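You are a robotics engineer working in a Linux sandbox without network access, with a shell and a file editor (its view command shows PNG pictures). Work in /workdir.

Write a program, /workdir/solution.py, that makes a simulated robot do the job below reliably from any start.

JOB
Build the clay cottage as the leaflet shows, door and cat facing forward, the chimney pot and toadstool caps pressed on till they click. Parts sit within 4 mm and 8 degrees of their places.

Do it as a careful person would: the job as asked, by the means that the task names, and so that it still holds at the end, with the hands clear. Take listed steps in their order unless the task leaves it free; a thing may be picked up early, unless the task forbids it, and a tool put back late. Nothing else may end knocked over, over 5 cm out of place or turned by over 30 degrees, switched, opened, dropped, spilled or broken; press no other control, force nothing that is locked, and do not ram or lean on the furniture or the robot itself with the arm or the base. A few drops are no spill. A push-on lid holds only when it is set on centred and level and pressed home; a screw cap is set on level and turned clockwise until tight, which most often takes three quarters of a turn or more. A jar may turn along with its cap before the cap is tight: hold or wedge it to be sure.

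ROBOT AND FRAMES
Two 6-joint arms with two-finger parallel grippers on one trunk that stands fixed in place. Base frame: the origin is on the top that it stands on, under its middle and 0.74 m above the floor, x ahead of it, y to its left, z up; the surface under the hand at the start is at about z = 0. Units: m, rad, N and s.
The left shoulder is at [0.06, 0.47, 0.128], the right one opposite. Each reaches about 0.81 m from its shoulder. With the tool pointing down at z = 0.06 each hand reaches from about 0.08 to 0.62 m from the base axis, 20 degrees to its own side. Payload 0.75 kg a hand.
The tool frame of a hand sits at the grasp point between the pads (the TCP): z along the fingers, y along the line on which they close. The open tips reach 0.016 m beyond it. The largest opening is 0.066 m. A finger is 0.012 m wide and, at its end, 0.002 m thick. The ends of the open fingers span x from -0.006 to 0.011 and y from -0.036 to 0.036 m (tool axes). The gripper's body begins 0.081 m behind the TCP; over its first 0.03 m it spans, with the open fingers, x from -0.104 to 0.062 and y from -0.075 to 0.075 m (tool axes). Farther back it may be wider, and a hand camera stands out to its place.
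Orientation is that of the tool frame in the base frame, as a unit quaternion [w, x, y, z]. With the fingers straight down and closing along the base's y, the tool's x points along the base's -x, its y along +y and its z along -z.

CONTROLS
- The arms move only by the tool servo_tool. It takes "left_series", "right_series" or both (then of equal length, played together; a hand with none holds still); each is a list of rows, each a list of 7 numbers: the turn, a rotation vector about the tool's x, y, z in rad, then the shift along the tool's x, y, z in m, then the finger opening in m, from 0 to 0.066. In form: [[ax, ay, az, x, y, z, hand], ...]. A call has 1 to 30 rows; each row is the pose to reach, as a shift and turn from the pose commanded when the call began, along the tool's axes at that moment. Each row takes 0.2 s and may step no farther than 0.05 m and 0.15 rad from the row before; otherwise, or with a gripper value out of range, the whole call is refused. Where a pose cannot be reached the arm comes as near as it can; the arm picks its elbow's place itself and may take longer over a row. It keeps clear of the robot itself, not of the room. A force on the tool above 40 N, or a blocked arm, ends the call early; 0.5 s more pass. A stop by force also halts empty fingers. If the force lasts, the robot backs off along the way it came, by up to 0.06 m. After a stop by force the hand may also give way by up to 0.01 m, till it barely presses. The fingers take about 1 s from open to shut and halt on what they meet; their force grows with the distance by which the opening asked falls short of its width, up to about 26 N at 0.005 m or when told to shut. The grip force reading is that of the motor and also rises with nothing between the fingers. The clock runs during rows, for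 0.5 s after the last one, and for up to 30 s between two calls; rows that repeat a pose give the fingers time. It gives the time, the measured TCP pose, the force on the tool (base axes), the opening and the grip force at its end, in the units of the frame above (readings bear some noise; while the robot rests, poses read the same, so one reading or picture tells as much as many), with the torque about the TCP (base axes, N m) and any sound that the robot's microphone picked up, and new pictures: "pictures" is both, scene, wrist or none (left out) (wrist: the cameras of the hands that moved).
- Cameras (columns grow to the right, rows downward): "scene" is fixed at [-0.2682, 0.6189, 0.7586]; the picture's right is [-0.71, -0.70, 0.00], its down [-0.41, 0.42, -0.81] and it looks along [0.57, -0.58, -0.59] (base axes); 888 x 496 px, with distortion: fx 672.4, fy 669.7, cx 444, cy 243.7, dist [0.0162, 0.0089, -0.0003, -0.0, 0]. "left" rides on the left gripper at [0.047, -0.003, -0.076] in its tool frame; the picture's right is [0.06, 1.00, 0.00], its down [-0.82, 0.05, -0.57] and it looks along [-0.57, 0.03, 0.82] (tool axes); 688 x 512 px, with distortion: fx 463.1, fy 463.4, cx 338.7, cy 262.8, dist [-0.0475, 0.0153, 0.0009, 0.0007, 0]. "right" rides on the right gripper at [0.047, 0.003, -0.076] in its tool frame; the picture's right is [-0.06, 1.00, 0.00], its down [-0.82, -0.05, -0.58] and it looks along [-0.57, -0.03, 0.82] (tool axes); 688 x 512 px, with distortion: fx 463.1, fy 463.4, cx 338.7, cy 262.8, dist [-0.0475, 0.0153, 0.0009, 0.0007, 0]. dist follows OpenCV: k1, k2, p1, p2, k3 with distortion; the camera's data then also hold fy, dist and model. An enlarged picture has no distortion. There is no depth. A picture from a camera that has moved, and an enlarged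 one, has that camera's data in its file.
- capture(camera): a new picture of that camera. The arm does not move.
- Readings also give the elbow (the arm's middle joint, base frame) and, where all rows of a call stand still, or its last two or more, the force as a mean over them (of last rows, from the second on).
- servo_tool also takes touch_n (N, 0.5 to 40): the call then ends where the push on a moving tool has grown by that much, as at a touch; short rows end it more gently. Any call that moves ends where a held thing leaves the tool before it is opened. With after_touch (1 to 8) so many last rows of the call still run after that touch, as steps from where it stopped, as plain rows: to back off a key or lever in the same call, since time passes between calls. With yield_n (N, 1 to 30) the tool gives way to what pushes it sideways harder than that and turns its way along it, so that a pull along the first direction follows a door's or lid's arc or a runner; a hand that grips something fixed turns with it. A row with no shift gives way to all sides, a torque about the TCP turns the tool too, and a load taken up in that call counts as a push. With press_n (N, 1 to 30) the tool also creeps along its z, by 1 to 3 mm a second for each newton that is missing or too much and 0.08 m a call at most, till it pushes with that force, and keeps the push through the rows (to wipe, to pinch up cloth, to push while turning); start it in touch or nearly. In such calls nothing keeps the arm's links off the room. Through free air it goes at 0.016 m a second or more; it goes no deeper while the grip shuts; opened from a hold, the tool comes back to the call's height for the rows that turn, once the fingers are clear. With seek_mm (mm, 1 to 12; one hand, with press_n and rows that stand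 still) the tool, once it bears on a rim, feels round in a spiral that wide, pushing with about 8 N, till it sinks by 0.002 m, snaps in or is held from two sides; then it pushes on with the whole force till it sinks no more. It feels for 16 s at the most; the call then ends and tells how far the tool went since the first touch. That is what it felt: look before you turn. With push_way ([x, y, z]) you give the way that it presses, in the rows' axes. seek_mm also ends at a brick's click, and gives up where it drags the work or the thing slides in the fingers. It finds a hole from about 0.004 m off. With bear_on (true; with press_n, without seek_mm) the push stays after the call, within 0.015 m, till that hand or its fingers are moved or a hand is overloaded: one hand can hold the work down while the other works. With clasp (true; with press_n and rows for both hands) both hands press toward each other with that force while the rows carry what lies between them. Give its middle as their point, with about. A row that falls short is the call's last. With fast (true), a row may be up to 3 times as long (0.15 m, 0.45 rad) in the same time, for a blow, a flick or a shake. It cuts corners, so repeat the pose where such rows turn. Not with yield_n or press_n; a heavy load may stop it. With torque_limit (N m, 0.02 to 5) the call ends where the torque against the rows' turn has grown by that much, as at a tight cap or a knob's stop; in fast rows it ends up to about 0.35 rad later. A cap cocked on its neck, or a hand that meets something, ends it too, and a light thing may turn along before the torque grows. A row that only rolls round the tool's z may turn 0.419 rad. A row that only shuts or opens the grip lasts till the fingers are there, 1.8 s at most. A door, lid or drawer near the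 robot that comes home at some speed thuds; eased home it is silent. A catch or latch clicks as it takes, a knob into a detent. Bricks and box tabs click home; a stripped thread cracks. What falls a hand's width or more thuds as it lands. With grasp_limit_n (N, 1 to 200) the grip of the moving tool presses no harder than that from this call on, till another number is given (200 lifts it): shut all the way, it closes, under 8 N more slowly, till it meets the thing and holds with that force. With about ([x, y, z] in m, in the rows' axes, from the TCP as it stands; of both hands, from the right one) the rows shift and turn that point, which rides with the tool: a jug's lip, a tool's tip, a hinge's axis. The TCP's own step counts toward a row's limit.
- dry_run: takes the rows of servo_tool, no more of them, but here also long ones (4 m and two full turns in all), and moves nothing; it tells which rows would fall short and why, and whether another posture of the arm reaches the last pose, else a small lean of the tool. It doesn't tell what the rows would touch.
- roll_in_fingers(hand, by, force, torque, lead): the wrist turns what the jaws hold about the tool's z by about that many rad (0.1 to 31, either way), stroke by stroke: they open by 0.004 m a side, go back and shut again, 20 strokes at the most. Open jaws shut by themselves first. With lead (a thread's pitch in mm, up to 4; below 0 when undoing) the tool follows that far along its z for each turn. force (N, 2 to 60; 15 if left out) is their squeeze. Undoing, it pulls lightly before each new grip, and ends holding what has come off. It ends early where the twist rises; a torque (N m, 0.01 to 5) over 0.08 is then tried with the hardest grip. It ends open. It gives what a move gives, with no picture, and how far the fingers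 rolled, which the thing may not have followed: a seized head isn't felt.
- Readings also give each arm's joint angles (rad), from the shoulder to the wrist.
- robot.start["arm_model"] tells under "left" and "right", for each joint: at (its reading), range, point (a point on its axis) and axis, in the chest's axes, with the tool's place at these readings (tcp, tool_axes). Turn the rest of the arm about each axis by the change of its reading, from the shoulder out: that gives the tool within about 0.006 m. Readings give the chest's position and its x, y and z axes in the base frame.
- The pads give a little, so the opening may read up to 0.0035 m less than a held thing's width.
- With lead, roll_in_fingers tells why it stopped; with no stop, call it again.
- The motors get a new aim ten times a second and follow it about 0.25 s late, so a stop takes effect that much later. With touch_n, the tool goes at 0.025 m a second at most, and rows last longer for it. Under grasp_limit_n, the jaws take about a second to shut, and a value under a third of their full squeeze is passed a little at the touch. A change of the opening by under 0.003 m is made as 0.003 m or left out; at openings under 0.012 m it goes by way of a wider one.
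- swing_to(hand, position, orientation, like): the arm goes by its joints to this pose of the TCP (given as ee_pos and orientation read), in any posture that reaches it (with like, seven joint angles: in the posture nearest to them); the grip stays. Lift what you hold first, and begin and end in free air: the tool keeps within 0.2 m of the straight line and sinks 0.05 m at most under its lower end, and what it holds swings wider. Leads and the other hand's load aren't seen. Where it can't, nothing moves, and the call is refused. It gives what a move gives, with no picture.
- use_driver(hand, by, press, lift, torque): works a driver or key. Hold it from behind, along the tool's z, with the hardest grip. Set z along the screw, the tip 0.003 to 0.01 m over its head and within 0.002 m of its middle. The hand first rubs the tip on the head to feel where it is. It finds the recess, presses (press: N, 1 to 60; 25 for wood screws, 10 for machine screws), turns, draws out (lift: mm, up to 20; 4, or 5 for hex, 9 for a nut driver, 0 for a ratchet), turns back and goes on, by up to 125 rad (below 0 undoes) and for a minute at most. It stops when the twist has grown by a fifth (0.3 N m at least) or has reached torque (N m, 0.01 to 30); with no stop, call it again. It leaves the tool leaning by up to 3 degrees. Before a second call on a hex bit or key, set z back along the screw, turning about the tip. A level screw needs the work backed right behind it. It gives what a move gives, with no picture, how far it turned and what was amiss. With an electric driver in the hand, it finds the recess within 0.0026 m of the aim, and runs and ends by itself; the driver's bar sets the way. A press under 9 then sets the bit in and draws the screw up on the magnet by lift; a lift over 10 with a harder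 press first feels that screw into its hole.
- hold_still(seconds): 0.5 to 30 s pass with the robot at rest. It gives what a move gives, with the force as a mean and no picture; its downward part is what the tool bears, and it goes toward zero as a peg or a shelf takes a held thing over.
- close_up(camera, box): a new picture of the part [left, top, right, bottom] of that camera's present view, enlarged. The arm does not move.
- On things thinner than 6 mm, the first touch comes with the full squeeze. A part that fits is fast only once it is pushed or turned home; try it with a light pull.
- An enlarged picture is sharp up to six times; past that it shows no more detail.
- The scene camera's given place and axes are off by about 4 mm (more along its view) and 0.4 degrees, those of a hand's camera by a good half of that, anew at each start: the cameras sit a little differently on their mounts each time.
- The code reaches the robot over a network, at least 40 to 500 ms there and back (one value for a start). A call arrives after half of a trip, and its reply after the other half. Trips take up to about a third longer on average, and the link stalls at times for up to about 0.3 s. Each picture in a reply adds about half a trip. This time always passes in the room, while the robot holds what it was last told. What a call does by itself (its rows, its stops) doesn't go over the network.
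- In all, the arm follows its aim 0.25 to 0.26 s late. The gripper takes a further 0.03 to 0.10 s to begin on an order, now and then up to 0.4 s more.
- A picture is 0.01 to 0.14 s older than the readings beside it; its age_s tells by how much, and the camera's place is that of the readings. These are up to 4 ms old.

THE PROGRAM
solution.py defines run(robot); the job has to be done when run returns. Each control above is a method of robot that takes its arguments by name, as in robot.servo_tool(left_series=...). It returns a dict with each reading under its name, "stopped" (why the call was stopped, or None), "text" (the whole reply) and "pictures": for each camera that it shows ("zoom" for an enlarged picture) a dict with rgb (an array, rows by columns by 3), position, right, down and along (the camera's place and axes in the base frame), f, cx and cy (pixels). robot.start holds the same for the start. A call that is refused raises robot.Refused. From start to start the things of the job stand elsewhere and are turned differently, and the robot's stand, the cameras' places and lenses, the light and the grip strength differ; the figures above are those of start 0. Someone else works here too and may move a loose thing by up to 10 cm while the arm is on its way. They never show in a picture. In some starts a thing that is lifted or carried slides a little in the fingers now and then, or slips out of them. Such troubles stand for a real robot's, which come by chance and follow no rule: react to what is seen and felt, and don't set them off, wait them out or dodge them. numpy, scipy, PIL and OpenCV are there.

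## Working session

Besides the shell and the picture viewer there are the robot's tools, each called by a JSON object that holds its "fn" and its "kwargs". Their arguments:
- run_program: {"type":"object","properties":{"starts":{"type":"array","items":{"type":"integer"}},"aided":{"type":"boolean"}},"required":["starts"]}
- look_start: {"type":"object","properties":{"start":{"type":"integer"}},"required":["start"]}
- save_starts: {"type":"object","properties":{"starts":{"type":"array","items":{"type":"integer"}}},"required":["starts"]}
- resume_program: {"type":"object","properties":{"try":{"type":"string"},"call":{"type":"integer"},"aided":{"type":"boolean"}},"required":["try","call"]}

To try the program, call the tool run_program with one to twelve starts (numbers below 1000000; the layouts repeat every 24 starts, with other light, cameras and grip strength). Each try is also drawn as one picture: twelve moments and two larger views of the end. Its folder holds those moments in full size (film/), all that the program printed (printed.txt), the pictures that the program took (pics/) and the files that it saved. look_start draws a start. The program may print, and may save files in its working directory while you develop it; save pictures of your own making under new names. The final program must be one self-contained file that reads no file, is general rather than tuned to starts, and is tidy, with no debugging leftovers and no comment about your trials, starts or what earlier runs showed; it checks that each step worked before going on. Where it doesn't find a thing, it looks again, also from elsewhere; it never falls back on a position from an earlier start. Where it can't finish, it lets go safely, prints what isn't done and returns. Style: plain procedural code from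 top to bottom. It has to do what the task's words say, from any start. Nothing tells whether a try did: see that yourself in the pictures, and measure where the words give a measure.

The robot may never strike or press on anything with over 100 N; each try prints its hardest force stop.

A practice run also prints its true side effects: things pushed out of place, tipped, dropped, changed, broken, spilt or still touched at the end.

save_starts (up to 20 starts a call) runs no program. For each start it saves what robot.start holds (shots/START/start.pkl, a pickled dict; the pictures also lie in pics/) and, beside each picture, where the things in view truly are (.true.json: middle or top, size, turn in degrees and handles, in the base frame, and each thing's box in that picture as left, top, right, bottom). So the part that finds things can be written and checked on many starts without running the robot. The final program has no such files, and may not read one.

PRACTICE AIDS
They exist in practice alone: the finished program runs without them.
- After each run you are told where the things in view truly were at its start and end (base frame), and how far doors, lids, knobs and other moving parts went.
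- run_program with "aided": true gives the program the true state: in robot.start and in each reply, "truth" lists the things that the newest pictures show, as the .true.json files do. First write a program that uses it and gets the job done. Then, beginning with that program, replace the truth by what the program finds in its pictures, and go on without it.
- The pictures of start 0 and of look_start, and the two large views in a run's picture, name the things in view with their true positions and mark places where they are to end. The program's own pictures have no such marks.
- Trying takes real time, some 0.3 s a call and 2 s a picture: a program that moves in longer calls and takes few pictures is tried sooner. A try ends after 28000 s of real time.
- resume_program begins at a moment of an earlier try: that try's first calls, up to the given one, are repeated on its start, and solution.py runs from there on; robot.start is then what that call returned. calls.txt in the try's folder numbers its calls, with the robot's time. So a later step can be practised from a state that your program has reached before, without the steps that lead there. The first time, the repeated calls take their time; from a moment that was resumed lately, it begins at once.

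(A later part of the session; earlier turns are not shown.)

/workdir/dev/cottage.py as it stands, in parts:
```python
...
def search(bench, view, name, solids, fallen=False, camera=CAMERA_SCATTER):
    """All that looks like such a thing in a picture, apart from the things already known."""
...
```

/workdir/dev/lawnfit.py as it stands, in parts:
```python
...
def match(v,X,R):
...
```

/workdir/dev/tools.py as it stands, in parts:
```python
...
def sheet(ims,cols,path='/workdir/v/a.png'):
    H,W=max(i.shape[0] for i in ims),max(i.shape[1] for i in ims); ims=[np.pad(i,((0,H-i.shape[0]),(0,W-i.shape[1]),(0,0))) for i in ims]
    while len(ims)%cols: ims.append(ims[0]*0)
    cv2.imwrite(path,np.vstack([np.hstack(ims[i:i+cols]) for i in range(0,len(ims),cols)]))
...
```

```bash
cd /workdir && ls runs | tail -8 && grep -n "put door" -A75 runs/018_start2/log.txt | head -150 | cut -c1-170
```

```text
016_start3
017_start3
018_start0
018_start1
018_start2
018_start4
018_start5
018_start7
207:  put door #187 t=314
208-   snap #191 left
209-    load door s0.35 n193 sh0.51 st1.0 [-1.5 -0.   0.5] [ 0.1  1.2 -0.2] w4.7 
210-    obs lawn s0.53 n317 sh0.27 st2.4 [-2.4  0.8  1.7] [-0.1 -0.1 -0.1] 
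211-      glide #192 free by [ 0.7 -0.7 -7. ] miss [-0.   1.3 -0.8] F [3.6, -12.1, 1.4] 
212-      glide #193 free by [  0.   -1.3 -46.5] miss [-0.2 -0.2  0.2] F [-0.2, -0.4, 1.8] 
213-   snap #194 left
214-    load door s0.32 n182 sh0.48 st1.5 [-0.6 -0.5  0.4] [-0.3 -0.2 -0.4] w4.7 
215-    obs lawn s0.61 n322 sh0.23 st1.6 [ 0.4 -0.1 -0.3] [0.  0.1 0.1] 
216-      glide #195 free by [ 0.7 -1.  -6.1] miss [-0.4  0.4  0. ] F [-2.4, 6.4, -0.2] 
217-      glide #196 free by [ 0.4 -0.4 -3.5] miss [ 1.6  0.9 -0.4] F [1.3, -0.2, 2.7] 
218-      glide #197 free by [-1.6 -0.9  9.4] miss [ 0.2  1.2 -0.4] F [0.3, -2.0, -3.8] 
219-      glide #198 free by [-0.2 -1.2 -5.1] miss [-0.2  0.7 -0.5] F [0.3, -1.3, 1.3] 
220-      glide #199 free by [ 0.2 -0.7 -3. ] miss [-0.1  0.4  0.7] F [-0.1, -0.5, 1.4] 
221-      glide #200 TOUCH by [ 0.1 -0.4 -6.2] miss [ 1.  -0.1  3.1] F [-0.5, 0.4, 10.2] 
222-   lower False
223-      glide #201 TOUCH by [ 0.   0.  12.4] miss [ 0.1  0.6 -1.3] F [0.2, -1.8, -3.6] 
224-   snap #202 left
225-    load door s0.33 n190 sh0.48 st1.8 [-2.7 -0.8  1. ] [-0.6  1.5 -0.3] w4.7 
226-    obs lawn s0.61 n321 sh0.23 st1.9 [-0.2  0.2  0.3] [ 0.  0. -0.] 
227-      glide #203 free by [-0.  -2.7 -6.4] miss [1.4 0.6 0.3] F [3.3, -10.0, -0.1] 
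228-      glide #204 free by [-1.4 -0.6 -3.8] miss [ 1.1  0.2 -0.1] F [-1.9, 3.4, 3.1] 
229-      glide #205 free by [-1.1 -0.2  9.1] miss [ 0.5 -0.3 -0.7] F [1.8, -2.0, -4.2] 
230-      glide #206 free by [-0.5  0.3 -4.8] miss [ 0.9 -0.1  0.5] F [3.5, -10.3, -0.8] 
231-      glide #207 free by [-0.9  0.1 -4. ] miss [-0.4 -0.5  0. ] F [0.6, -0.9, 1.8] 
232-      glide #208 TOUCH by [ 0.4  0.5 -5.5] miss [-0.6 -0.9  3.6] F [-0.8, 4.5, 6.4] 
233-   lower False
234-      glide #209 TOUCH by [ 0.   0.  11.9] miss [-0.3  0.9 -0.3] F [-0.3, -0.9, -3.2] 
235-   snap #210 left
236-    load door s0.35 n205 sh0.52 st1.4 [-2.2  0.2  0.9] [0.3 1.2 0.2] w4.7 
237-    obs lawn s0.61 n330 sh0.22 st1.8 [-0.   0.2 -0.1] [-0.  0.  0.] 
238-      glide #211 free by [ 1.  -2.1 -7.7] miss [-1.8  0.6  1. ] F [3.3, -10.0, -0.9] 
239-      glide #212 free by [ 1.8 -0.6 -4.5] miss [-0.   0.9  0.5] F [-0.4, 2.1, 4.6] 
240-      glide #213 free by [ 0.  -0.9  8.5] miss [ 0.6  0.9 -0.1] F [1.0, -0.9, -4.6] 
241-      glide #214 free by [-0.6 -0.9 -5.4] miss [-0.9  0.7 -1.3] F [-1.3, 3.1, 0.9] 
242-      glide #215 free by [ 0.9 -0.7 -2.2] miss [-0.3  0.8  0.4] F [-0.2, 2.7, 3.4] 
243-      glide #216 TOUCH by [ 0.3 -0.8 -5.9] miss [-0.2 -1.1  4.8] F [-0.5, 6.8, 9.1] 
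244-   lower False
245-      glide #217 TOUCH by [ 0.   0.  10.7] miss [ 1.5 -0.6 -1.6] F [0.6, -1.0, -4.1] 
246-   snap #218 left
247-    load door s0.38 n210 sh0.51 st1.2 [-3.1 -0.   0.5] [0.1 2.4 0.1] w4.7 
248-    obs lawn s0.61 n336 sh0.22 st1.6 [ 0.3 -0.1 -0.1] [-0. -0. -0.] 
249-      glide #219 free by [-1.3 -1.6 -6. ] miss [4.8 0.5 1.8] F [3.3, -7.2, -0.8] 
250-      glide #220 free by [-4.8 -0.5 -5.3] miss [ 4.7 -1.7  1.3] F [2.2, -2.6, 6.9] 
251-      glide #221 free by [-4.7  1.7  7.7] miss [ 0.2 -0.4 -0.3] F [1.5, -4.1, -3.2] 
252-      glide #222 free by [-0.2  0.4 -5.2] miss [-1.5  0.2 -3.6] F [-1.3, 5.0, 2.4] 
253-      glide #223 free by [ 1.5 -0.2  0.1] miss [-0.8  0.3  0.2] F [1.8, -5.2, -1.0] 
254-      glide #224 TOUCH by [ 0.8 -0.3 -5.7] miss [ 0.3 -1.5  5.7] F [0.2, 2.2, 11.1] 
255-   lower False
256-      glide #225 TOUCH by [0.  0.  9.8] miss [-0.1  0.1 -1.2] F [-0.4, -2.3, -4.0] 
257-      glide #226 free by [-2.8  9.4 31.5] miss [-1.5 -0.  -0. ] F [-3.2, 9.1, -1.6] 
258:  put door #226 t=381
259-   snap #228 left
260-    load door s0.36 n207 sh0.50 st1.8 [-1.7 -0.6 -0.7] [-0.4  2.  -1. ] w4.7 
261-    obs rack s0.26 n306 sh0.11 st1.4 [ 0.2 -0.4  0.1] [-0.2 -0.3 -0.2] 
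262-    obs rack s0.26 n305 sh0.11 st1.2 [ 0.2 -0.3  0.1] [-0.1 -0.3 -0.1] (7, 6)
263-      glide #230 TOUCH by [ 0.  0. 45.] miss [-1.9 -1.  -1.2] F [-0.2, -0.7, -4.0] 
264:  put door #230 t=387
265-   snap #232 left
266-    load door s0.35 n208 sh0.51 st0.8 [ 0.8  0.2 -0.2] [ 0.3 -0.1 -0.3] w4.7 
267-    obs rack s0.25 n302 sh0.11 st1.4 [ 0.1 -0.3 -0.3] [-0.2 -0.3 -0.2] 
268-    obs rack s0.25 n302 sh0.11 st1.4 [ 0.1 -0.3 -0.3] [-0.1 -0.3 -0.2] (7, 6)
269-      glide #234 TOUCH by [ 0.  0. 45.] miss [-1.4 -0.  -1.1] F [0.4, -0.5, -4.0] 
270:  put door #234 t=393
271-   snap #236 left
272-    load door s0.34 n207 sh0.51 st0.8 [ 0.5  0.1 -0.1] [ 0.2  0.2 -0.2] w4.7 
273-    obs rack s0.27 n318 sh0.12 st1.3 [ 0.2 -0.2 -0.1] [-0.1 -0.2 -0.1] 
274-      glide #237 free by [ 0.4 -0.6 -7. ] miss [-1.6  0.7 -0.8] F [-0.6, -1.3, 2.7] 
275-      glide #238 free by [  1.6  -0.7 -20.6] miss [-1.  -0.1 -0.2] F [0.4, -1.1, 1.8] 
276-   snap #239 left
277-    load door s0.38 n209 sh0.51 st0.9 [ 0.1  0.1 -0.4] [ 0.1  0.6 -0.2] w4.7 
278-    obs rack s0.29 n371 sh0.12 st1.9 [ 0.2 -0.1 -0.1] [-0.2  0.1  0.2] 
279-      glide #240 free by [ 1.4 -0.2 -4.5] miss [ 0.3 -1.2 -1.1] F [0.7, 0.9, 1.9] 
280-      glide #241 free by [-0.3  1.2 -2.4] miss [-0.4 -1.6  1.8] F [1.3, -6.6, -1.5] 
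281-      glide #242 free by [0.4 1.6 7.2] miss [-0.8  0.5  0.1] F [-0.2, -0.1, -3.7] 
282-      glide #243 free by [ 0.8 -0.5 -5.6] miss [ 0.1  0.3 -1.2] F [-0.1, 0.4, 2.4] 
283-      glide #244 free by [-0.1 -0.3 -2.3] miss [ 0.3 -0.7  1.3] F [-0.4, -1.9, 1.1] 
284-      glide #245 TOUCH by [-0.3  0.7 -6.8] miss [ 0.3 -2.2  3.7] F [-1.9, -2.3, 11.6] 
285-   lower False
286-      glide #246 TOUCH by [ 0.   0.  11.8] miss [-0.7  1.3  0.4] F [-0.3, -2.4, -1.7] 
287-   snap #247 left
288-    load door s0.35 n209 sh0.52 st1.5 [ 1.7  0.3 -0.5] [ 0.3 -0.4 -0.2] w4.7 
289-    obs rack s0.28 n370 sh0.12 st1.8 [0.1 0.  0.3] [-0. -0. -0.] 
290-      glide #248 free by [-1.3  0.7 -6.3] miss [-1.1  0.2 -0.8] F [-0.5, -0.1, 0.5] 
291-      glide #249 free by [ 1.1 -0.2 -2.7] miss [-1.  -0.4  0.9] F [-0.1, -0.9, 2.2] 
292-      glide #250 free by [1.  0.4 8.1] miss [ 0.3  0.3 -0.7] F [-0.1, -0.4, -3.1] 
293-      glide #251 free by [-0.3 -0.3 -4.8] miss [-0.6 -0.6  0. ] F [-0.1, -0.5, 2.1] 
294-      glide #252 free by [ 0.6  0.6 -3.5] miss [-1.2 -0.7  0.3] F [-0.2, 0.1, 1.8] 
295-      glide #253 free by [1.2 0.7 8.7] miss [ 0.5  0.7 -0.9] F [-0.4, -0.1, -4.1] 
296-      glide #254 free by [-0.5 -0.7 -4.6] miss [0.8 0.6 0.4] F [-0.1, -0.7, 2.5] 
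297-      glide #255 free by [-0.8 -0.6 -3.9] miss [ 0.4  1.1 -0. ] F [0.4, -0.6, 1.9] 
298-      glide #256 free by [-0.4 -1.1  9. ] miss [0.1 0.5 0.1] F [0.5, -2.6, -2.6] 
299-      glide #257 free by [-0.1 -0.5 -5.6] miss [ 0.4 -0.1 -0.6] F [0.6, -0.4, 1.5] 
300-      glide #258 free by [-0.4  0.1 -2.9] miss [ 0.3 -0.1 -0.3] F [-0.6, -0.7, 1.4] 
301-      glide #259 TOUCH by [-0.3  0.1 -5.2] miss [ 0.1 -1.   3.2] F [-1.2, 0.5, 6.5] 
302-   lower False
303-      glide #260 TOUCH by [ 0.   0.  12.3] miss [ 0.5  0.7 -0.9] F [0.3, -0.4, -4.1] 
304-   snap #261 left
305-    load door s0.36 n207 sh0.52 st0.7 [ 0.7 -0.1 -0.3] [-0.1 -0.2 -0.2] w4.7 
306-    obs rack s0.28 n376 sh0.13 st1.7 [ 0.3  0.1 -0.1] [ 0.1 -0.   0. ] 
307-      glide #262 free by [-1.   0.6 -5.8] miss [-1.9 -0.8 -0.7] F [-1.4, 1.8, 0.3] 
308-      glide #263 free by [ 1.9  0.8 -2.8] miss [-0.7 -0.8  0. ] F [0.1, -0.4, 1.6] 
309-      glide #264 free by [0.7 0.8 9. ] miss [ 0.   0.4 -0.6] F [-0.3, -0.8, -4.7] 
310-      glide #265 free by [-0.  -0.4 -4.9] miss [0.3 0.7 0.5] F [0.5, -0.6, 2.7] 
311-      glide #266 free by [-0.3 -0.7 -4. ] miss [0.5 0.4 0.6] F [0.0, -0.5, 0.8] 
312-      glide #267 TOUCH by [-0.5 -0.4 -6.1] miss [ 0.7 -2.2  3.4] F [-2.6, -1.8, 10.7] 
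313-   lower False
314-      glide #268 TOUCH by [ 0.   0.  12.1] miss [-0.6  0.   0.2] F [0.2, -2.5, -2.9] 
315-   snap #269 left
316-    load door s0.41 n207 sh0.53 st1.5 [ 1.4  0.3 -0.5] [ 0.3 -0.  -0.2] w4.7 
317-    obs rack s0.29 n370 sh0.12 st1.7 [-0.1 -0.  -0.1] [-0.   0.  -0.1] 
318-      glide #270 free by [-1.8  2.1 -6.5] miss [ 0.4 -1.3 -0.1] F [0.5, -1.2, 1.2] 
319-      glide #271 free by [-0.4  1.3 -3.4] miss [-0.4 -0.4  0.2] F [0.6, -0.4, 2.6] 
320-      glide #272 TOUCH by [ 0.4  0.4 -5.7] miss [-0.2 -0.9  3.2] F [-1.3, -0.1, 7.0] 
321-   lower False
322-      glide #273 TOUCH by [ 0.   0.  12.3] miss [ 0.4  0.5 -0.9] F [-0.3, -1.4, -4.0] 
323-      glide #274 free by [ 3.6  1.2 26.6] miss [-0.9  0.  -0.6] F [0.6, -2.1, -2.9] 
324:  put door #274 t=461
325-   snap #276 left
326-    load door s0.36 n212 sh0.54 st1.0 [ 1.8 -0.2 -0.2] [-0.3 -1.1 -0.1] w4.7 
327-    obs rack s0.31 n337 sh0.13 st1.5 [-0.6 -0.   0.3] [ 0.1  0.1 -0.1] 
328-      glide #277 free by [-2.  0. -7.] miss [-0.5  0.7  0.4] F [0.0, 0.3, 1.9] 
329-      glide #278 free by [  0.5  -0.7 -19.8] miss [-1.4 -0.3 -0.1] F [-0.7, -1.0, 1.5] 
330-   snap #279 left
331-    load door s0.44 n191 sh0.49 st1.4 [-0.2 -0.  -0.6] [-0.2  1.3 -0.4] w4.7 
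332-    obs rack s0.29 n388 sh0.14 st1.2 [ 0.2  0.  -0.1] [ 0.1 -0.1 -0. ] 
333-      glide #280 free by [ 1.6  0.2 -4.8] miss [0.9 0.7 0. ] F [-0.3, -0.4, 2.5] 
334-      glide #281 free by [-0.9 -0.7 -3.5] miss [ 1.6 -1.   0.1] F [0.4, -0.7, 1.5] 
335-      glide #282 free by [-1.6  1.   8.9] miss [ 1.7  0.5 -0.2] F [-0.2, -0.6, -4.0] 
336-      glide #283 free by [-1.7 -0.5 -5.3] miss [0.1 1.  0.5] F [1.0, -0.8, 2.2] 
337-      glide #284 free by [-0.1 -1.  -4. ] miss [ 0.1  0.6 -0.7] F [0.0, 0.0, 2.5] 
338-      glide #285 TOUCH by [-0.1 -0.6 -4.8] miss [ 0.5 -0.6  2.6] F [-1.3, 0.0, 5.9] 
339-      glide #286 TOUCH by [-0.5  0.6 -5.1] miss [ 0.6 -1.2  4.9] F [-1.3, 4.3, 9.0] 
340-   lower False
341-      glide #287 TOUCH by [ 0.   0.  13.1] miss [ 0.2 -0.1 -0.1] F [0.1, -0.8, -3.9] 
342-   snap #288 left
343-    load door s0.42 n192 sh0.49 st0.4 [ 0.2  0.2 -0.2] [ 0.1  0.1 -0.1] w4.7 
344-    obs rack s0.28 n375 sh0.13 st1.7 [ 0.  -0.  -0.2] [-0.2 -0.   0.1] 
345-      glide #289 free by [-0.7  1.4 -6.5] miss [-0.6 -0.1 -0.1] F [-0.6, -1.7, 2.8] 
346-      glide #290 free by [ 0.6  0.1 -3.4] miss [-1.2  0.1  1. ] F [0.6, -0.4, 1.6] 
347-      glide #291 free by [ 1.2 -0.1  8. ] miss [-0.9  0.2 -0.5] F [0.8, -0.6, -3.7] 
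348-      glide #292 free by [ 0.9 -0.2 -5. ] miss [-0.9 -0.4 -0.7] F [0.0, -0.1, 2.6] 
349-      glide #293 free by [ 0.9  0.4 -2.8] miss [-0.6 -0.2  0.6] F [0.2, -0.9, 2.5] 
350-      glide #294 TOUCH by [ 0.6  0.2 -6.1] miss [ 0.4 -0.5  2.1] F [-1.8, 1.7, 8.6] 
351-      glide #295 TOUCH by [-0.4  0.5 -4.6] miss [ 0.6 -1.4  4.5] F [-1.6, 1.1, 10.4] 
352-   lower False
353-      glide #296 TOUCH by [ 0.   0.  13.5] miss [-0.5 -0.8  0. ] F [-0.7, -0.4, -2.9] 
354-   snap #297 left
355-    load door s0.44 n208 sh0.54 st0.5 [ 0.1  0.1 -0.2] [ 0.2 -0.1 -0.1] w4.7 
356-    obs rack s0.30 n375 sh0.13 st1.6 [0.2 0.  0. ] [ 0.  0. -0.] 
```

```bash
cd /workdir && cat > /tmp/s.py <<'E'
import sys; sys.path.insert(0,'/workdir/dev')
from tools import *
fs_=sys.argv[1:]
sheet([cv2.imread('/workdir/runs/%s/ov/%s.jpg'%tuple(f.split(':'))) for f in fs_],2)
E
python3 /tmp/s.py 018_start2:187 018_start2:191 018_start2:194 018_start2:202
```

```text
(no output)
```

View /workdir/v/a.png

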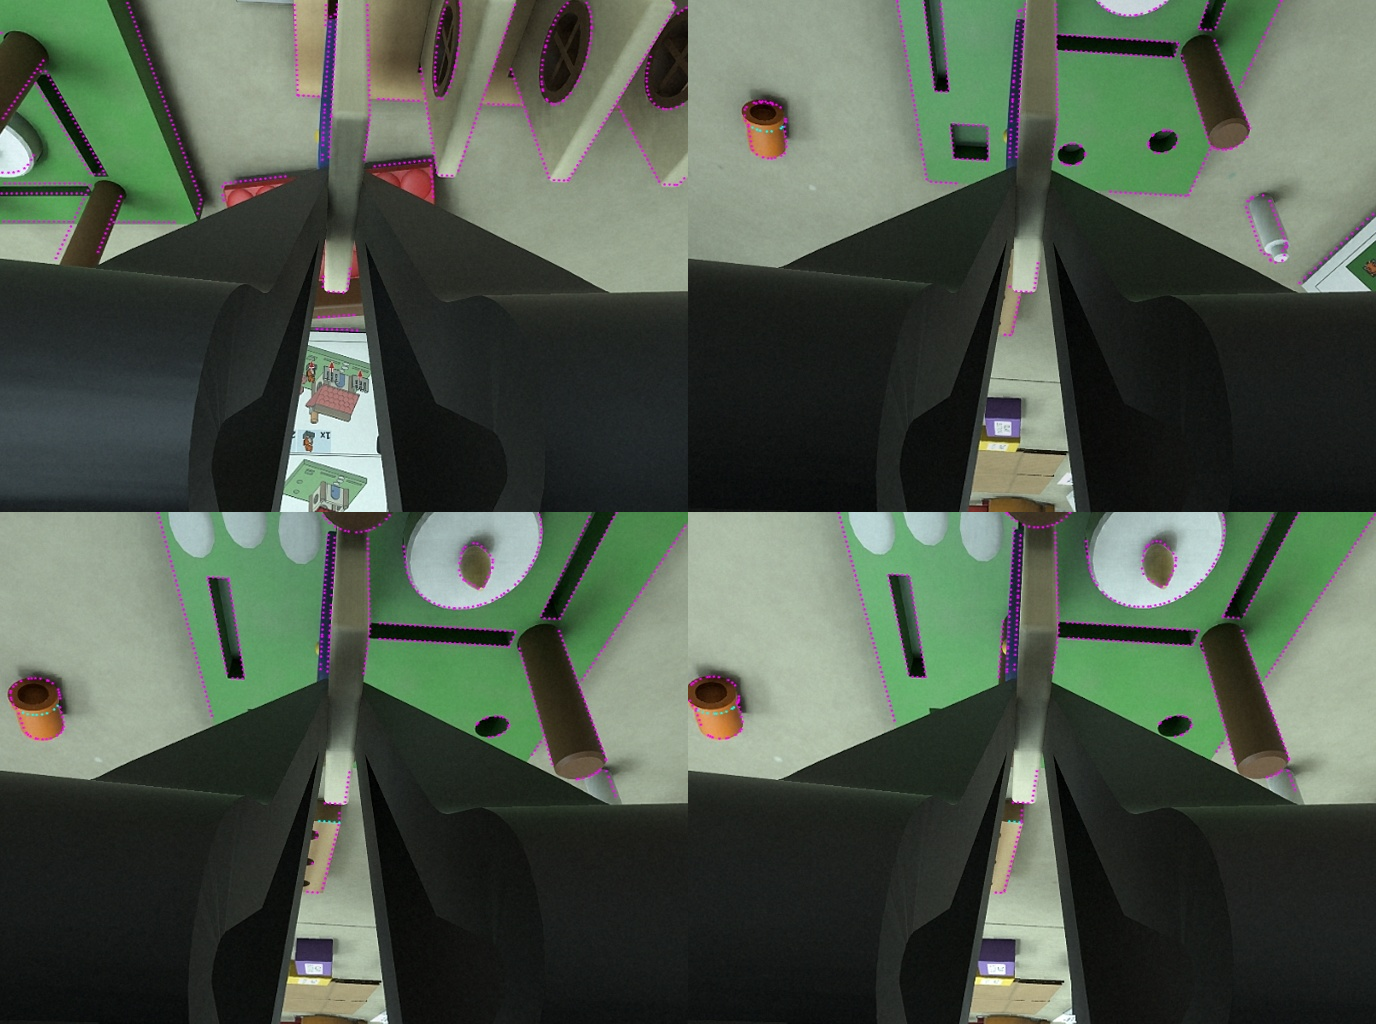

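```bash
cd /workdir && python3 /tmp/s.py 018_start0:453 018_start1:523 018_start4:191 018_start5:338 018_start7:40 018_start7:438; for s in 0:453 1:523 4:191 5:338 7:40 7:438; do grep -A3 "snap #${s#*:} " runs/018_start${s%:*}/log.txt | cut -c1-120; done
```

```text
   snap #453 right
    load stem None [0. 0. 0.] [0. 0. 0.] w12.6 
    load stem None [0. 0. 0.] [0. 0. 0.] w12.6 (4,)
      glide #455 TOUCH by [ 0.  0. 45.] miss [-1.1  0.   0.7] F [1.0, 0.5, -4.5] 
   snap #523 right
    load stem None [ 0. -0.  0.] [-0.  0.  0.] w12.6 
    load stem None [ 0. -0.  0.] [-0.  0.  0.] w12.6 (4,)
      glide #525 TOUCH by [ 0.  0. 45.] miss [0.5 0.  0.3] F [-0.8, 0.7, -4.0] 
   snap #191 right
    load door None [ 0. -0.  0.] [-0.  0.  0.] w4.9 
    load door None [ 0. -0.  0.] [-0.  0.  0.] w4.9 (4,)
      glide #193 TOUCH by [ 0.  0. 45.] miss [-0.5 -0.8 -1.5] F [-0.2, -1.8, 0.5] 
   snap #338 left
    load wall None [ 0. -0. -0.] [ 0.  0. -0.] w4.8 
    load wall None [ 0. -0. -0.] [ 0.  0. -0.] w4.8 (4,)
      glide #340 TOUCH by [ 0.  0. 45.] miss [-0.7  1.3 -1.4] F [0.7, -1.2, -3.5] 
   snap #40 left
    load light None [-0.  0.  0.] [0. 0. 0.] w35.4 
    load light None [-0.  0.  0.] [0. 0. 0.] w35.4 (4,)
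      glide #42 TOUCH by [ 0.  0. 45.] miss [-0.9 -0.  -1. ] F [1.0, -0.5, -4.4] 
   snap #438 left
    load door None [ 0.  0. -0.] [ 0. -0.  0.] w4.8 
    load door s0.33 n178 sh0.46 st0.9 [-10.4   0.4   1.9] [0.3 8.2 1.1] w4.8 (4,)
    obs rack s0.34 n371 sh0.15 st1.2 [-0.2 -0.5 -0.1] [-0.5  0.1 -0.2] 
```

View /workdir/v/a.png

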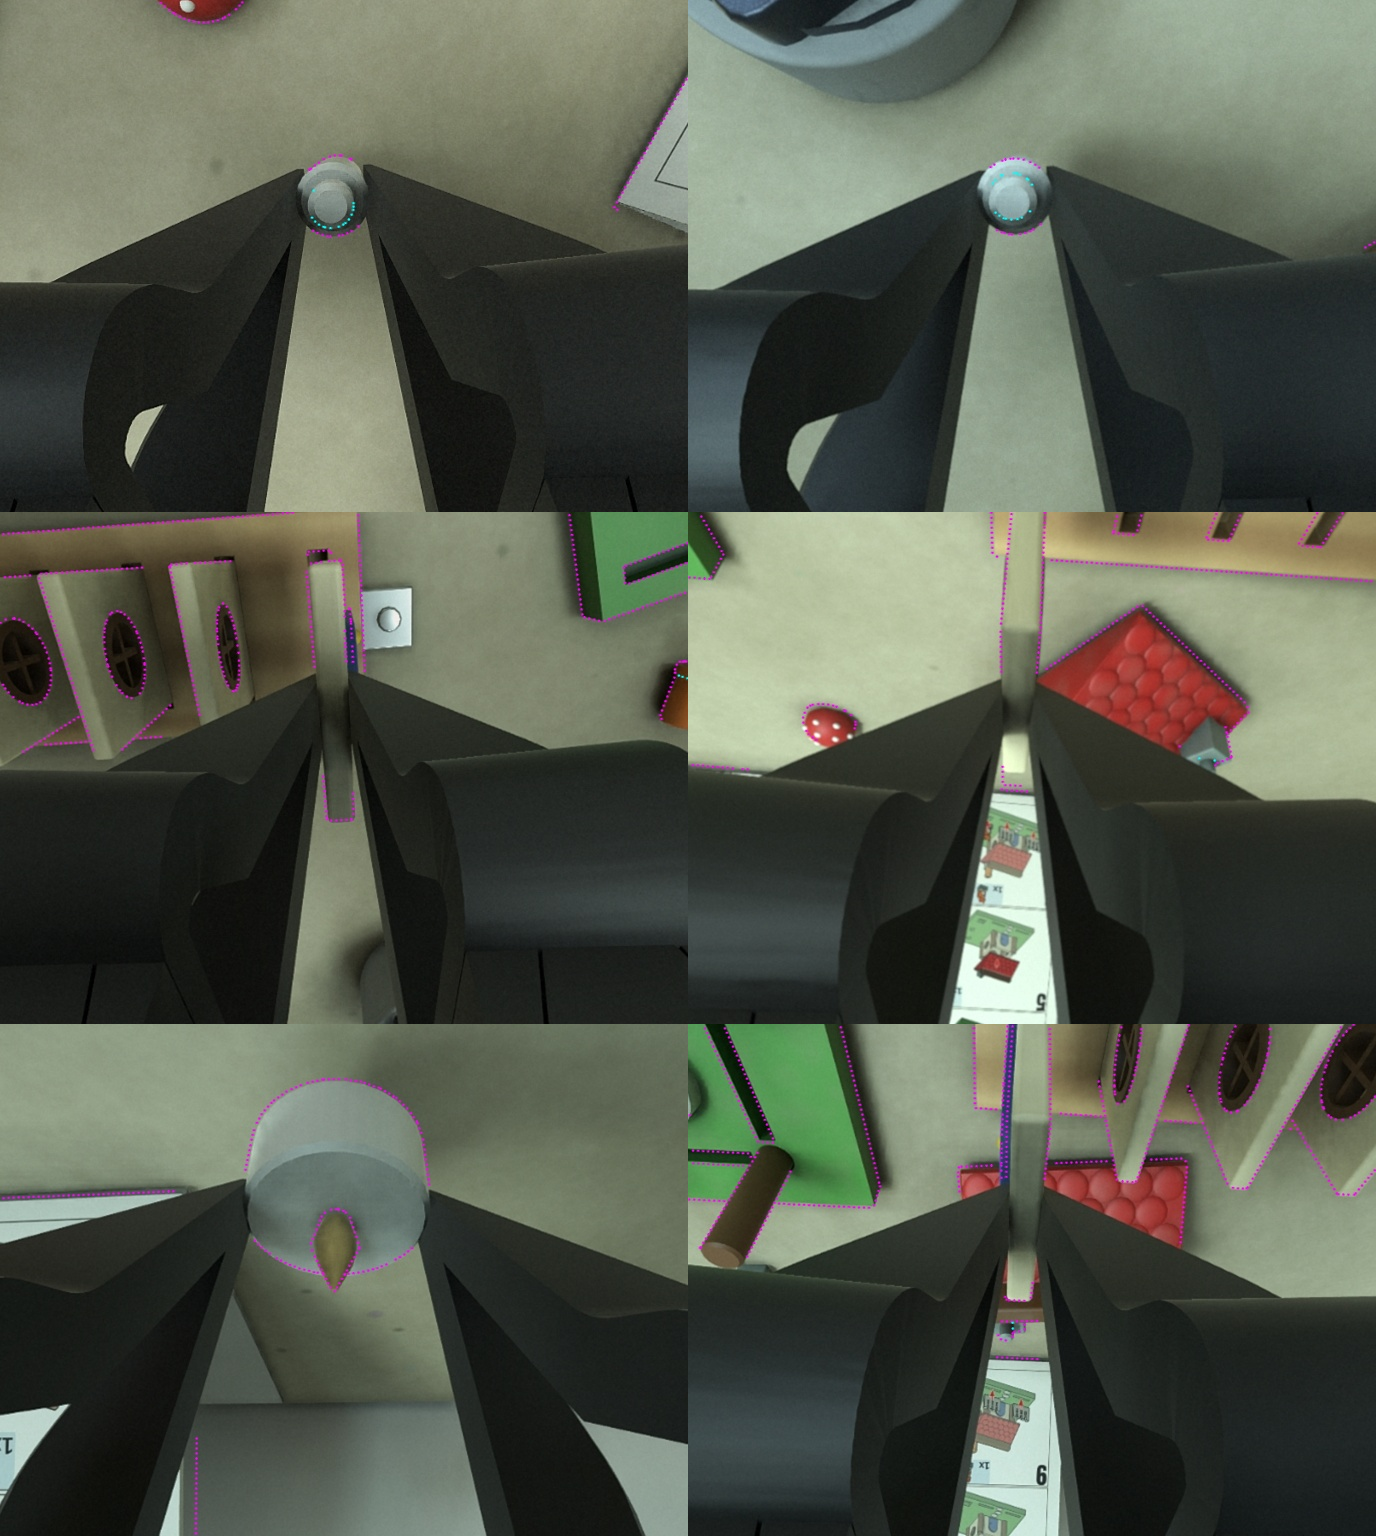

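```bash
cd /workdir && python3 - <<'E'
import re,glob,numpy as np
for f in sorted(glob.glob('runs/*/log.txt')):
    out=[];snap=None;tries=0
    for l in open(f):
        m=re.search(r'snap #(\d+)',l)
        if m: snap=m.group(1)
        if re.match(r'  pick',l): tries=0; k=0
        if 'lower False' in l: tries+=1
        m=re.search(r'load (\w+) s([\d.]+).*st([\d.]+) \[(.*?)\] \[(.*?)\]',l)
        if m and tries==0:
            t=np.array(m.group(4).split(),float); r=np.array(m.group(5).split(),float)
            if np.abs(t).max()>1.6 or np.abs(r).max()>2.5: out.append('%s:%s s%s %s %s'%(snap,m.group(1),m.group(2),t,r))
    print(f,len(out)); print('   '+'\n   '.join(out[:9]))
E
```

```text
runs/015_start0/log.txt 0
   
runs/015_start3/log.txt 1
   44:light s0.47 [ 1.8  0.1 -0.9] [-0.1 -4.7  0.1]
runs/016_start3/log.txt 1
   370:pot s0.51 [-1.1 -0.2 -1.8] [-0.6 -0.6 -0. ]
runs/017_start3/log.txt 0
   
runs/018_start0/log.txt 5
   250:wall s0.37 [-2.9  0.3  0.3] [0.3 2.1 0.4]
   253:wall s0.36 [ 1.6 -0.2  0. ] [-0.2 -2.6  0. ]
   286:wall s0.43 [-1.7  0.3  0.7] [0.2 1.2 0. ]
   289:wall s0.32 [2.2 0.1 1. ] [ 0.1 -2.5  0. ]
   568:cat s0.37 [-0.1 -0.5  1.7] [-1.4  0.3 -0.3]
runs/018_start1/log.txt 7
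   41:light s0.29 [ 2.1 -0.2 -0.1] [-0.5 -1.5 -0.3]
   181:door s0.39 [-0.  -2.3  0.2] [-2.1  0.1  0.4]
   184:door s0.60 [-0.1  1.8  0.4] [ 1.5 -0.  -0. ]
   395:pot s0.42 [-0.8 -0.2  0.6] [-0.4 -2.8  0. ]
   398:pot s0.49 [-1.9  0.1  0.4] [0.3 2.5 0.1]
   444:pot s0.48 [-1.  -0.4 -1.8] [-0.9 -1.6 -0.1]
   485:stem s0.28 [ 3.2 -0.   0.1] [ 0.2 -4.6  0. ]
runs/018_start2/log.txt 1
   493:door s0.43 [-1.7  0.3  0.5] [ 0.6  2.  -1.1]
runs/018_start4/log.txt 0
   
runs/018_start5/log.txt 2
   239:wall s0.52 [0.4 0.1 1.7] [ 0.2 -0.8 -0.2]
   244:wall s0.57 [-1.7  0.  -1.1] [ 0.1  1.6 -0.1]
runs/018_start7/log.txt 0
   
```

```bash
cd /workdir && for s in 0 1; do echo == $s; grep -v "glide\|snap\|push #\|obs \|part \|load " runs/018_start$s/log.txt | cut -c1-150 | tr '\n' ';' | sed 's/  */ /g' | cut -c1-4200; echo; cat runs/018_start$s/printed.txt | sort | uniq -c; done
```

```text
== 0
survey [('lawn', [153.0, -129.0], 13), ('rack', [206.0, 94.0], 0), ('stand', [212.0, -387.0], 0), ('roof', [373.0, 76.0], -68), ('leaflet', [547.0, -1;BRING light #30; plan light right cost 6.7 grip 0.0 to lawn [-25. 15. 5.] cpu 4.4; pick light #30 t=47; put light #41 t=95; lower True;BRING log #57; plan log right cost 2.7 grip 0.0 to lawn [-61. -21. 5.] cpu 2.5; pick log #57 t=123; put log #67 t=143; lower True;BRING log #92; plan log right cost 2.1 grip 0.0 to lawn [-61. 51. 5.] cpu 2.7; pick log #92 t=188; put log #102 t=207; lower True;BRING log #117; plan log right cost 2.1 grip 0.0 to lawn [ 11. -21. 5.] cpu 2.9; pick log #117 t=233; put log #127 t=254; lower True;BRING log #151; plan log right cost 1.8 grip 0.0 to lawn [11. 51. 5.] cpu 3.2; pick log #151 t=296; put log #161 t=316; lower True;BRING door #177; plan door right cost 2.6 grip 0.0 to lawn [-25. -21. 5.] cpu 0.6; pick door #177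 t=344; put door #187 t=362; lower True;BRING wall #204; plan wall right cost 3.0 grip 0.0 to lawn [-25. 51. 5.] cpu 0.5; pick wall #204 t=392; put wall #218 t=418; lower True;BRING wall #237; plan wall left cost 4.4 grip 20.0 to lawn [-61. 15. 5.] cpu 0.4; pick wall #237 t=454; put wall #250 t=478; lower True;BRING wall #273; plan wall left cost 3.1 grip 20.0 to lawn [11. 15. 5.] cpu 0.2; pick wall #273 t=521; put wall #283 t=538; lower True;BRING roof #303; plan roof right cost 6.6 grip 30.0 to lawn [-25. 15. 66.5] cpu 0.1; pick roof #307 t=582; way roof [-0. -0. 0.] [-0. 0.1 0. ]; put roof #319 t=603; lower True;BRING pot #338; plan pot right cost 10.4 grip 65.0 to roof [36. 30. 40.4] cpu 2.0; pick pot #338 t=635; way pot [-0.1 0.3 25.3] [178.8 -0. -0.2]; plan pot right cost 16.4 grip 75.0 to None [151.3 -10.91 9.4 ] cpu 19.1; pick pot #343 t=650; way pot [-0.6 0.1 0.3] [ 0.2 -0.1 0. ]; put pot #355 t=689; lower True; way pot [ 0.4 0.8 25.6] [176.7 0. 0.1]; plan pot right cost 22.1 grip 110.0 to None [106.3 34.09 9.4 ] cpu 23.4; pick pot #368 t=714; way pot [-1.3 -0.5 25. ] [-176.9 0. 0. ]; plan pot left cost 7.4 grip 45.0 to roof [36. 30. 40.4] cpu 3.8; pick pot #371 t=743; way pot [-0.7 -0.2 1. ] [-0.6 0.1 -0. ]; put pot #382 t=767; lower True; press pot #397 t=795;BRING stem #411; plan stem right cost 3.2 grip 20.0 to lawn [72. 4. 5.] cpu 6.6; pick stem #411 t=825; put stem #422 t=850; lower True;BRING stem #441; plan stem right cost 3.6 grip 20.0 to lawn [60. 50. 5.] cpu 5.2; pick stem #441 t=883; put stem #455 t=912; lower True;BRING cap #473; plan cap right cost 5.3 grip 10.0 to stem [ 0. 0. 38.] cpu 3.8; pick cap #473 t=945; put cap #485 t=968; lower True; press cap #499 t=993;BRING cap #515; plan cap right cost 4.8 grip 10.0 to stem [ 0. 0. 38.] cpu 3.6; pick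 cap #515 t=1028; put cap #526 t=1050; lower True; press cap #540 t=1075;BRING cat #557; plan cat right cost 4.7 grip 20.0 to lawn [ 68. -50. 5.] cpu 0.6; pick cat #557 t=1110; way cat [ 0.1 -0.1 0.4] [-0.2 -0. -0.8]; put cat #568 t=1128; lower False; lower False; lower False; lower False; put cat #615 t=1219; lower True; way cat [ 0.2 -0.3 0.9] [-0. -0.1 -0.4];

      1 GAVE UP the cat could not be fitted
     10 Trying again, because no hand can carry the cat to its place
      2 Trying again, because the pot lies otherwise than expected
      1 Trying again, because the stem has shifted in the fingers
      1 calls 633 clock 1293.6
== 1
survey [('lawn', [337.0, -112.0], -101), ('rack', [219.0, 142.0], 0), ('stand', [222.0, -339.0], 0), ('roof', [354.0, 252.0], 146), ('leaflet', [564.0;BRING light #30; plan light right cost 10.7 grip 20.0 to lawn [-25. 15. 5.] cpu 2.1; pick light #30 t=38; put light #41 t=81; lower True;BRING log #59; plan log right cost 2.6 grip 0.0 to lawn [-61. -21. 5.] cpu 2.5; pick log #59 t=106; put log #69 t=123; lower True;BRING log #87; plan log right cost 2.2 grip 10.0 to lawn [-61. 51. 5.] cpu 2.1; pick log #87 t=149; put log #97 t=166; lower True;BRING log #114; plan log right cost 2.1 grip 0.0 to lawn [ 11. -21. 5.] cpu 2.4; pick log #114 t=192; put log #124 t=208; lower True;BRING log #142; plan log right cost 1.9 grip 0.0 to lawn [11. 51. 5.] cpu 2.5; pick log #142 t=234; put log #152 t=250; lower True;BRING door #168; plan door right cost 4.1 grip 10.0 to lawn [-25. -21. 5.] cpu 0.4; pick door #168 t=274; put door #178 t=289; lower True;BRING wall #195; plan wall left cost 2.4 grip 0.0 to rack [ 0. -85.75 5. ] cpu 0.5; pick wall #195 t=315; put wall #206 t=332; lower True; plan wall right cost 3.1 grip 10.0 to lawn [-25. 51. 5.] cpu 0.4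; pick wall #225 t=361; put wall #236 t=378; lower True;BRING wall #252; plan wall left cost 5.2 grip 30.0 to lawn [-61. 15. 5.] cpu 0.2; pick wall #252 t=402; put wall #263 t=420; lower True;BRING wall #279; plan wall left cost 2.0 grip 0.0 to rack [ 0. -85.75 5. ] cpu 0.7; pick wall #279 t=444; put wall #289 t=460; lower True; plan wall right cost 3.3 grip 10.0 to lawn [11. 15. 5.] cpu 0.4; pick wall #308 t=489; put wall #319 t=506; lower True;BRING roof #342; plan roof left cost 6.5 grip 30.0 to lawn [-25. 15. 66.5] cpu 0.1; pick roof #346 t=548; way roof [0. 0. 0.1] [ 0. -0. 0.]; put roof #358 t=564; lower True;BRING pot #381; plan pot right cost 5.0 grip 55.0 to roof [36. 30. 40.4] cpu 2.5; pick pot #381 t=598; way pot [ 0. -0.1 -0. ] [-0.1 0.1 0. ]; put pot #392 t=617; lower False; lower False; lower False; lower False; put pot #418 t=659; lower True; way pot [-0.2 0. 0.1] [ 0.2 -0. -0. ]; plan pot right cost 3.6 grip 45.0 to roof [36. 30. 40.4] cpu 3.4; pick pot #432 t=681; way pot [-0.1 0. 0.2] [ 0.1 -0.1 -0. ]; put pot #444 t=702; lower True; press pot #458 t=725;BRING stem #475; plan stem right cost 3.6 grip 20.0 to lawn [72. 4. 5.] cpu 5.0; pick stem #475 t=753; put stem #485 t=772; lower False; lower False; lower False; lower False; put stem #519 t=828; put stem #525 t=836; put stem #529 t=842; put stem #533 t=848; put stem #537 t=854; put stem #541 t=860; put stem #545 t=866; put stem #549 t=872; put stem #553 t=878; put stem #557 t=884; put stem #561 t=890;

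      1 GAVE UP the stem could not be fitted
     11 Trying again, because the stem has shifted in the fingers
      1 calls 565 clock 895.6
```

```bash
cd /workdir && grep -n "BRING pot" -A22 runs/018_start0/log.txt | cut -c1-150; tail -42 runs/018_start0/log.txt | cut -c1-150 | grep -v glide
```

```text
389:BRING pot #338
390- plan pot right cost 10.4 grip 65.0 to roof [36.  30.  40.4] cpu 2.0
391-  pick pot #338 t=635
392-   snap #342 right
393-    obs pot s0.45 n105 sh0.91 st1.4 [ 0.1 -0.6  0. ] [-2.1  0.1 -0. ] 
394-    way pot [-0.1  0.3 25.3] [178.8  -0.   -0.2]
395-      glide #343 TOUCH by [ 0.  0. 45.] miss [ 0.1 -0.  -0.3] F [0.1, 1.1, -4.6] 
396- plan pot right cost 16.4 grip 75.0 to None [151.3  -10.91   9.4 ] cpu 19.1
397-  pick pot #343 t=650
398-   snap #345 right
399-    obs pot s0.44 n110 sh0.87 st2.7 [-2.1  0.3  1.3] [-0.5  0.2 -0. ] 
400-    way pot [-0.6  0.1  0.3] [ 0.2 -0.1  0. ]
401-      glide #347 free by [-1.4 -1.3 -9. ] miss [0.4 0.7 1.4] F [1.1, 1.7, 2.9] 
402-      glide #348 free by [ -4.1  -2.5 -16.9] miss [ 0.7 -0.1  1. ] F [0.6, 1.5, 2.2] 
403-      glide #349 free by [ -3.5  -1.2 -12.6] miss [ 0.7 -1.  -1.1] F [-1.5, -1.8, 1.6] 
404-      glide #350 free by [ 2.1  2.4 12.7] miss [ 0.2  0.  -0.7] F [0.3, -0.3, -3.4] 
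405-      glide #351 free by [ -2.9  -1.4 -10.9] miss [-1.  -0.5 -0.2] F [0.7, 1.5, 2.1] 
406-      glide #353 TOUCH by [0. 0. 8.] miss [-0.6 -0.   0.4] F [1.7, 0.8, -3.8] 
407-      glide #354 free by [ 0.  0. 25.] miss [0.1 0.3 0.4] F [0.7, -1.0, -4.1] 
408-   snap #355 right
409-    load pot s0.47 n151 sh0.68 st0.8 [-0.8  0.1  0.2] [-0.1  1.1  0.1] w17.1 
410-  put pot #355 t=689
411-   snap #357 right
   lower False
   snap #603 right
    load cat s0.43 n193 sh0.45 st1.1 [ 0.  -1.4  0.1] [-3.3 -0.   0. ] w18.6 
    obs lawn s0.57 n83 sh0.09 st0.4 [-0.3  0.  -0. ] [-0.  -0.   0.1] 
    part roof s0.44 n60 sh0.01 st0.1 [-0.   0.2  0. ] [-0. -0. -0.]
   lower False
  put cat #615 t=1219
   snap #619 right
    load cat s0.47 n190 sh0.44 st1.0 [ 0.2 -0.9  0. ] [-2.6 -0.1  0.2] w18.6 
   snap #622 right
    load cat s0.45 n182 sh0.42 st0.2 [ 0.  -0.2  0. ] [-0.2 -0.   0.2] w18.6 
   lower True
   snap #630 right
    obs cat s0.31 n151 sh0.62 st2.9 [0.7 2.1 1.9] [-0.1 -0.4 -1.1] 
    way cat [ 0.2 -0.3  0.9] [-0.  -0.1 -0.4]
```

```bash
cd /workdir && python3 /tmp/s.py 018_start0:567 018_start0:573 018_start0:603 018_start0:630 018_start1:485 018_start1:392 2>&1 | tail -1; ls runs/018_start0/ov | sort -n | tail -24 | tr '\n' ' '; grep -n "put cat #568" -A34 runs/018_start0/log.txt | cut -c1-120
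```

```text
AttributeError: 'NoneType' object has no attribute 'shape'
542.jpg 542.pkl 557.jpg 557.pkl 560.jpg 560.pkl 568.jpg 568.pkl 570.jpg 570.pkl 573.jpg 573.pkl 582.jpg 582.pkl 594.jpg 594.pkl 603.jpg 603.pkl 619.jpg 619.pkl 622.jpg 622.pkl 630.jpg 630.pkl 692:  put cat #568 t=1128
693-   snap #570 right
694-    load cat s0.36 n221 sh0.53 st0.1 [0.  0.  0.1] [-0. -0.  0.] w18.6 
695-    obs lawn s0.52 n93 sh0.12 st0.4 [ 0.3  0.4 -0. ] [0.1 0.  0.1] 
696-    part roof s0.51 n94 sh0.03 st0.4 [-0.3  0.3  0.1] [-0.1 -0.   0.4]
697-      glide #571 free by [ 0.1  0.4 -7. ] miss [ 1.1 -0.3  0.2] F [-0.2, -0.5, 2.8] 
698-      glide #572 free by [ -1.1   0.3 -23.7] miss [ 0.6 -0.6 -0. ] F [0.4, 0.7, 2.6] 
699-   snap #573 right
700-    load cat s0.35 n220 sh0.53 st0.4 [ 0.1  0.  -0.2] [ 0.1 -0.2 -0. ] w18.6 
701-    obs lawn s0.50 n100 sh0.10 st0.3 [ 0.2 -0.  -0.1] [-0.1 -0.  -0.1] 
702-    part roof s0.48 n62 sh0.01 st0.4 [-0.5 -0.3  0. ] [ 0.  -0.   0.3]
703-      glide #574 free by [-0.4  0.7 -5.1] miss [-1.   0.2 -1. ] F [-0.1, 0.3, 1.8] 
704-      glide #575 free by [ 1.  -0.2 -2.5] miss [-0.7  0.4  1.1] F [-0.2, 0.9, 2.2] 
705-      glide #576 TOUCH by [ 0.7 -0.4 -6.6] miss [0.3 0.1 0.2] F [1.3, 0.1, 2.1] 
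706-      glide #577 TOUCH by [-0.3 -0.1 -2.7] miss [0.5 0.6 0.5] F [0.7, -0.6, 3.3] 
707-      glide #578 TOUCH by [-0.5 -0.6 -3. ] miss [0.6 0.2 0.1] F [1.3, 0.1, 3.4] 
708-      glide #579 TOUCH by [-0.6 -0.2 -2.1] miss [0.5 0.2 1.9] F [0.4, 0.6, 5.8] 
709-      glide #580 TOUCH by [-0.5 -0.2 -3.4] miss [0.8 1.3 2.9] F [-1.4, -3.4, 11.0] 
710-   lower False
711-      glide #581 TOUCH by [ 0.   0.  21.1] miss [-0.7 -0.5  0.5] F [-0.4, -0.3, -4.0] 
712-   snap #582 right
713-    load cat s0.38 n212 sh0.50 st1.0 [ 0.  -1.1  0.3] [-2.7 -0.   0. ] w18.6 
714-    obs lawn s0.51 n93 sh0.10 st0.4 [ 0.2 -0.1  0.1] [-0.  0. -0.] 
715-    part roof s0.45 n64 sh0.01 st0.0 [-0.  0.  0.] [-0. -0. -0.]
716-      glide #583 free by [-1.   1.2 -7.2] miss [-0.2  1.5  0.5] F [0.3, 0.1, 2.4] 
717-      glide #584 free by [ 0.2 -1.5 -4. ] miss [0.4 0.8 0.7] F [0.6, 0.3, 3.1] 
718-      glide #585 free by [-0.4 -0.8  8.3] miss [ 0.2 -0.2 -1.3] F [0.2, 1.3, -3.1] 
719-      glide #586 free by [-0.2  0.2 -4.2] miss [ 0.7 -0.5  0.8] F [1.1, 0.3, 2.3] 
720-      glide #587 free by [-0.7  0.5 -4.3] miss [ 0.7 -0.2  0.2] F [1.1, 0.5, 2.2] 
721-      glide #588 TOUCH by [-0.7  0.2 -5.7] miss [ 0.5 -0.3  0.4] F [1.2, -0.3, 2.7] 
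722-      glide #589 TOUCH by [-0.5  0.3 -2.9] miss [ 0.5 -0.3 -0.1] F [1.9, 0.2, 2.2] 
723-      glide #590 TOUCH by [-0.5  0.3 -2.4] miss [ 0.  -0.5  1.1] F [1.5, 1.6, 2.5] 
724-      glide #591 TOUCH by [-0.   0.5 -3.1] miss [-0.   0.2  2. ] F [-1.5, -2.5, 7.4] 
725-      glide #592 TOUCH by [ 0.  -0.2 -3.5] miss [-0.4  1.1  3.1] F [-1.1, -2.2, 10.4] 
726-   lower False
```

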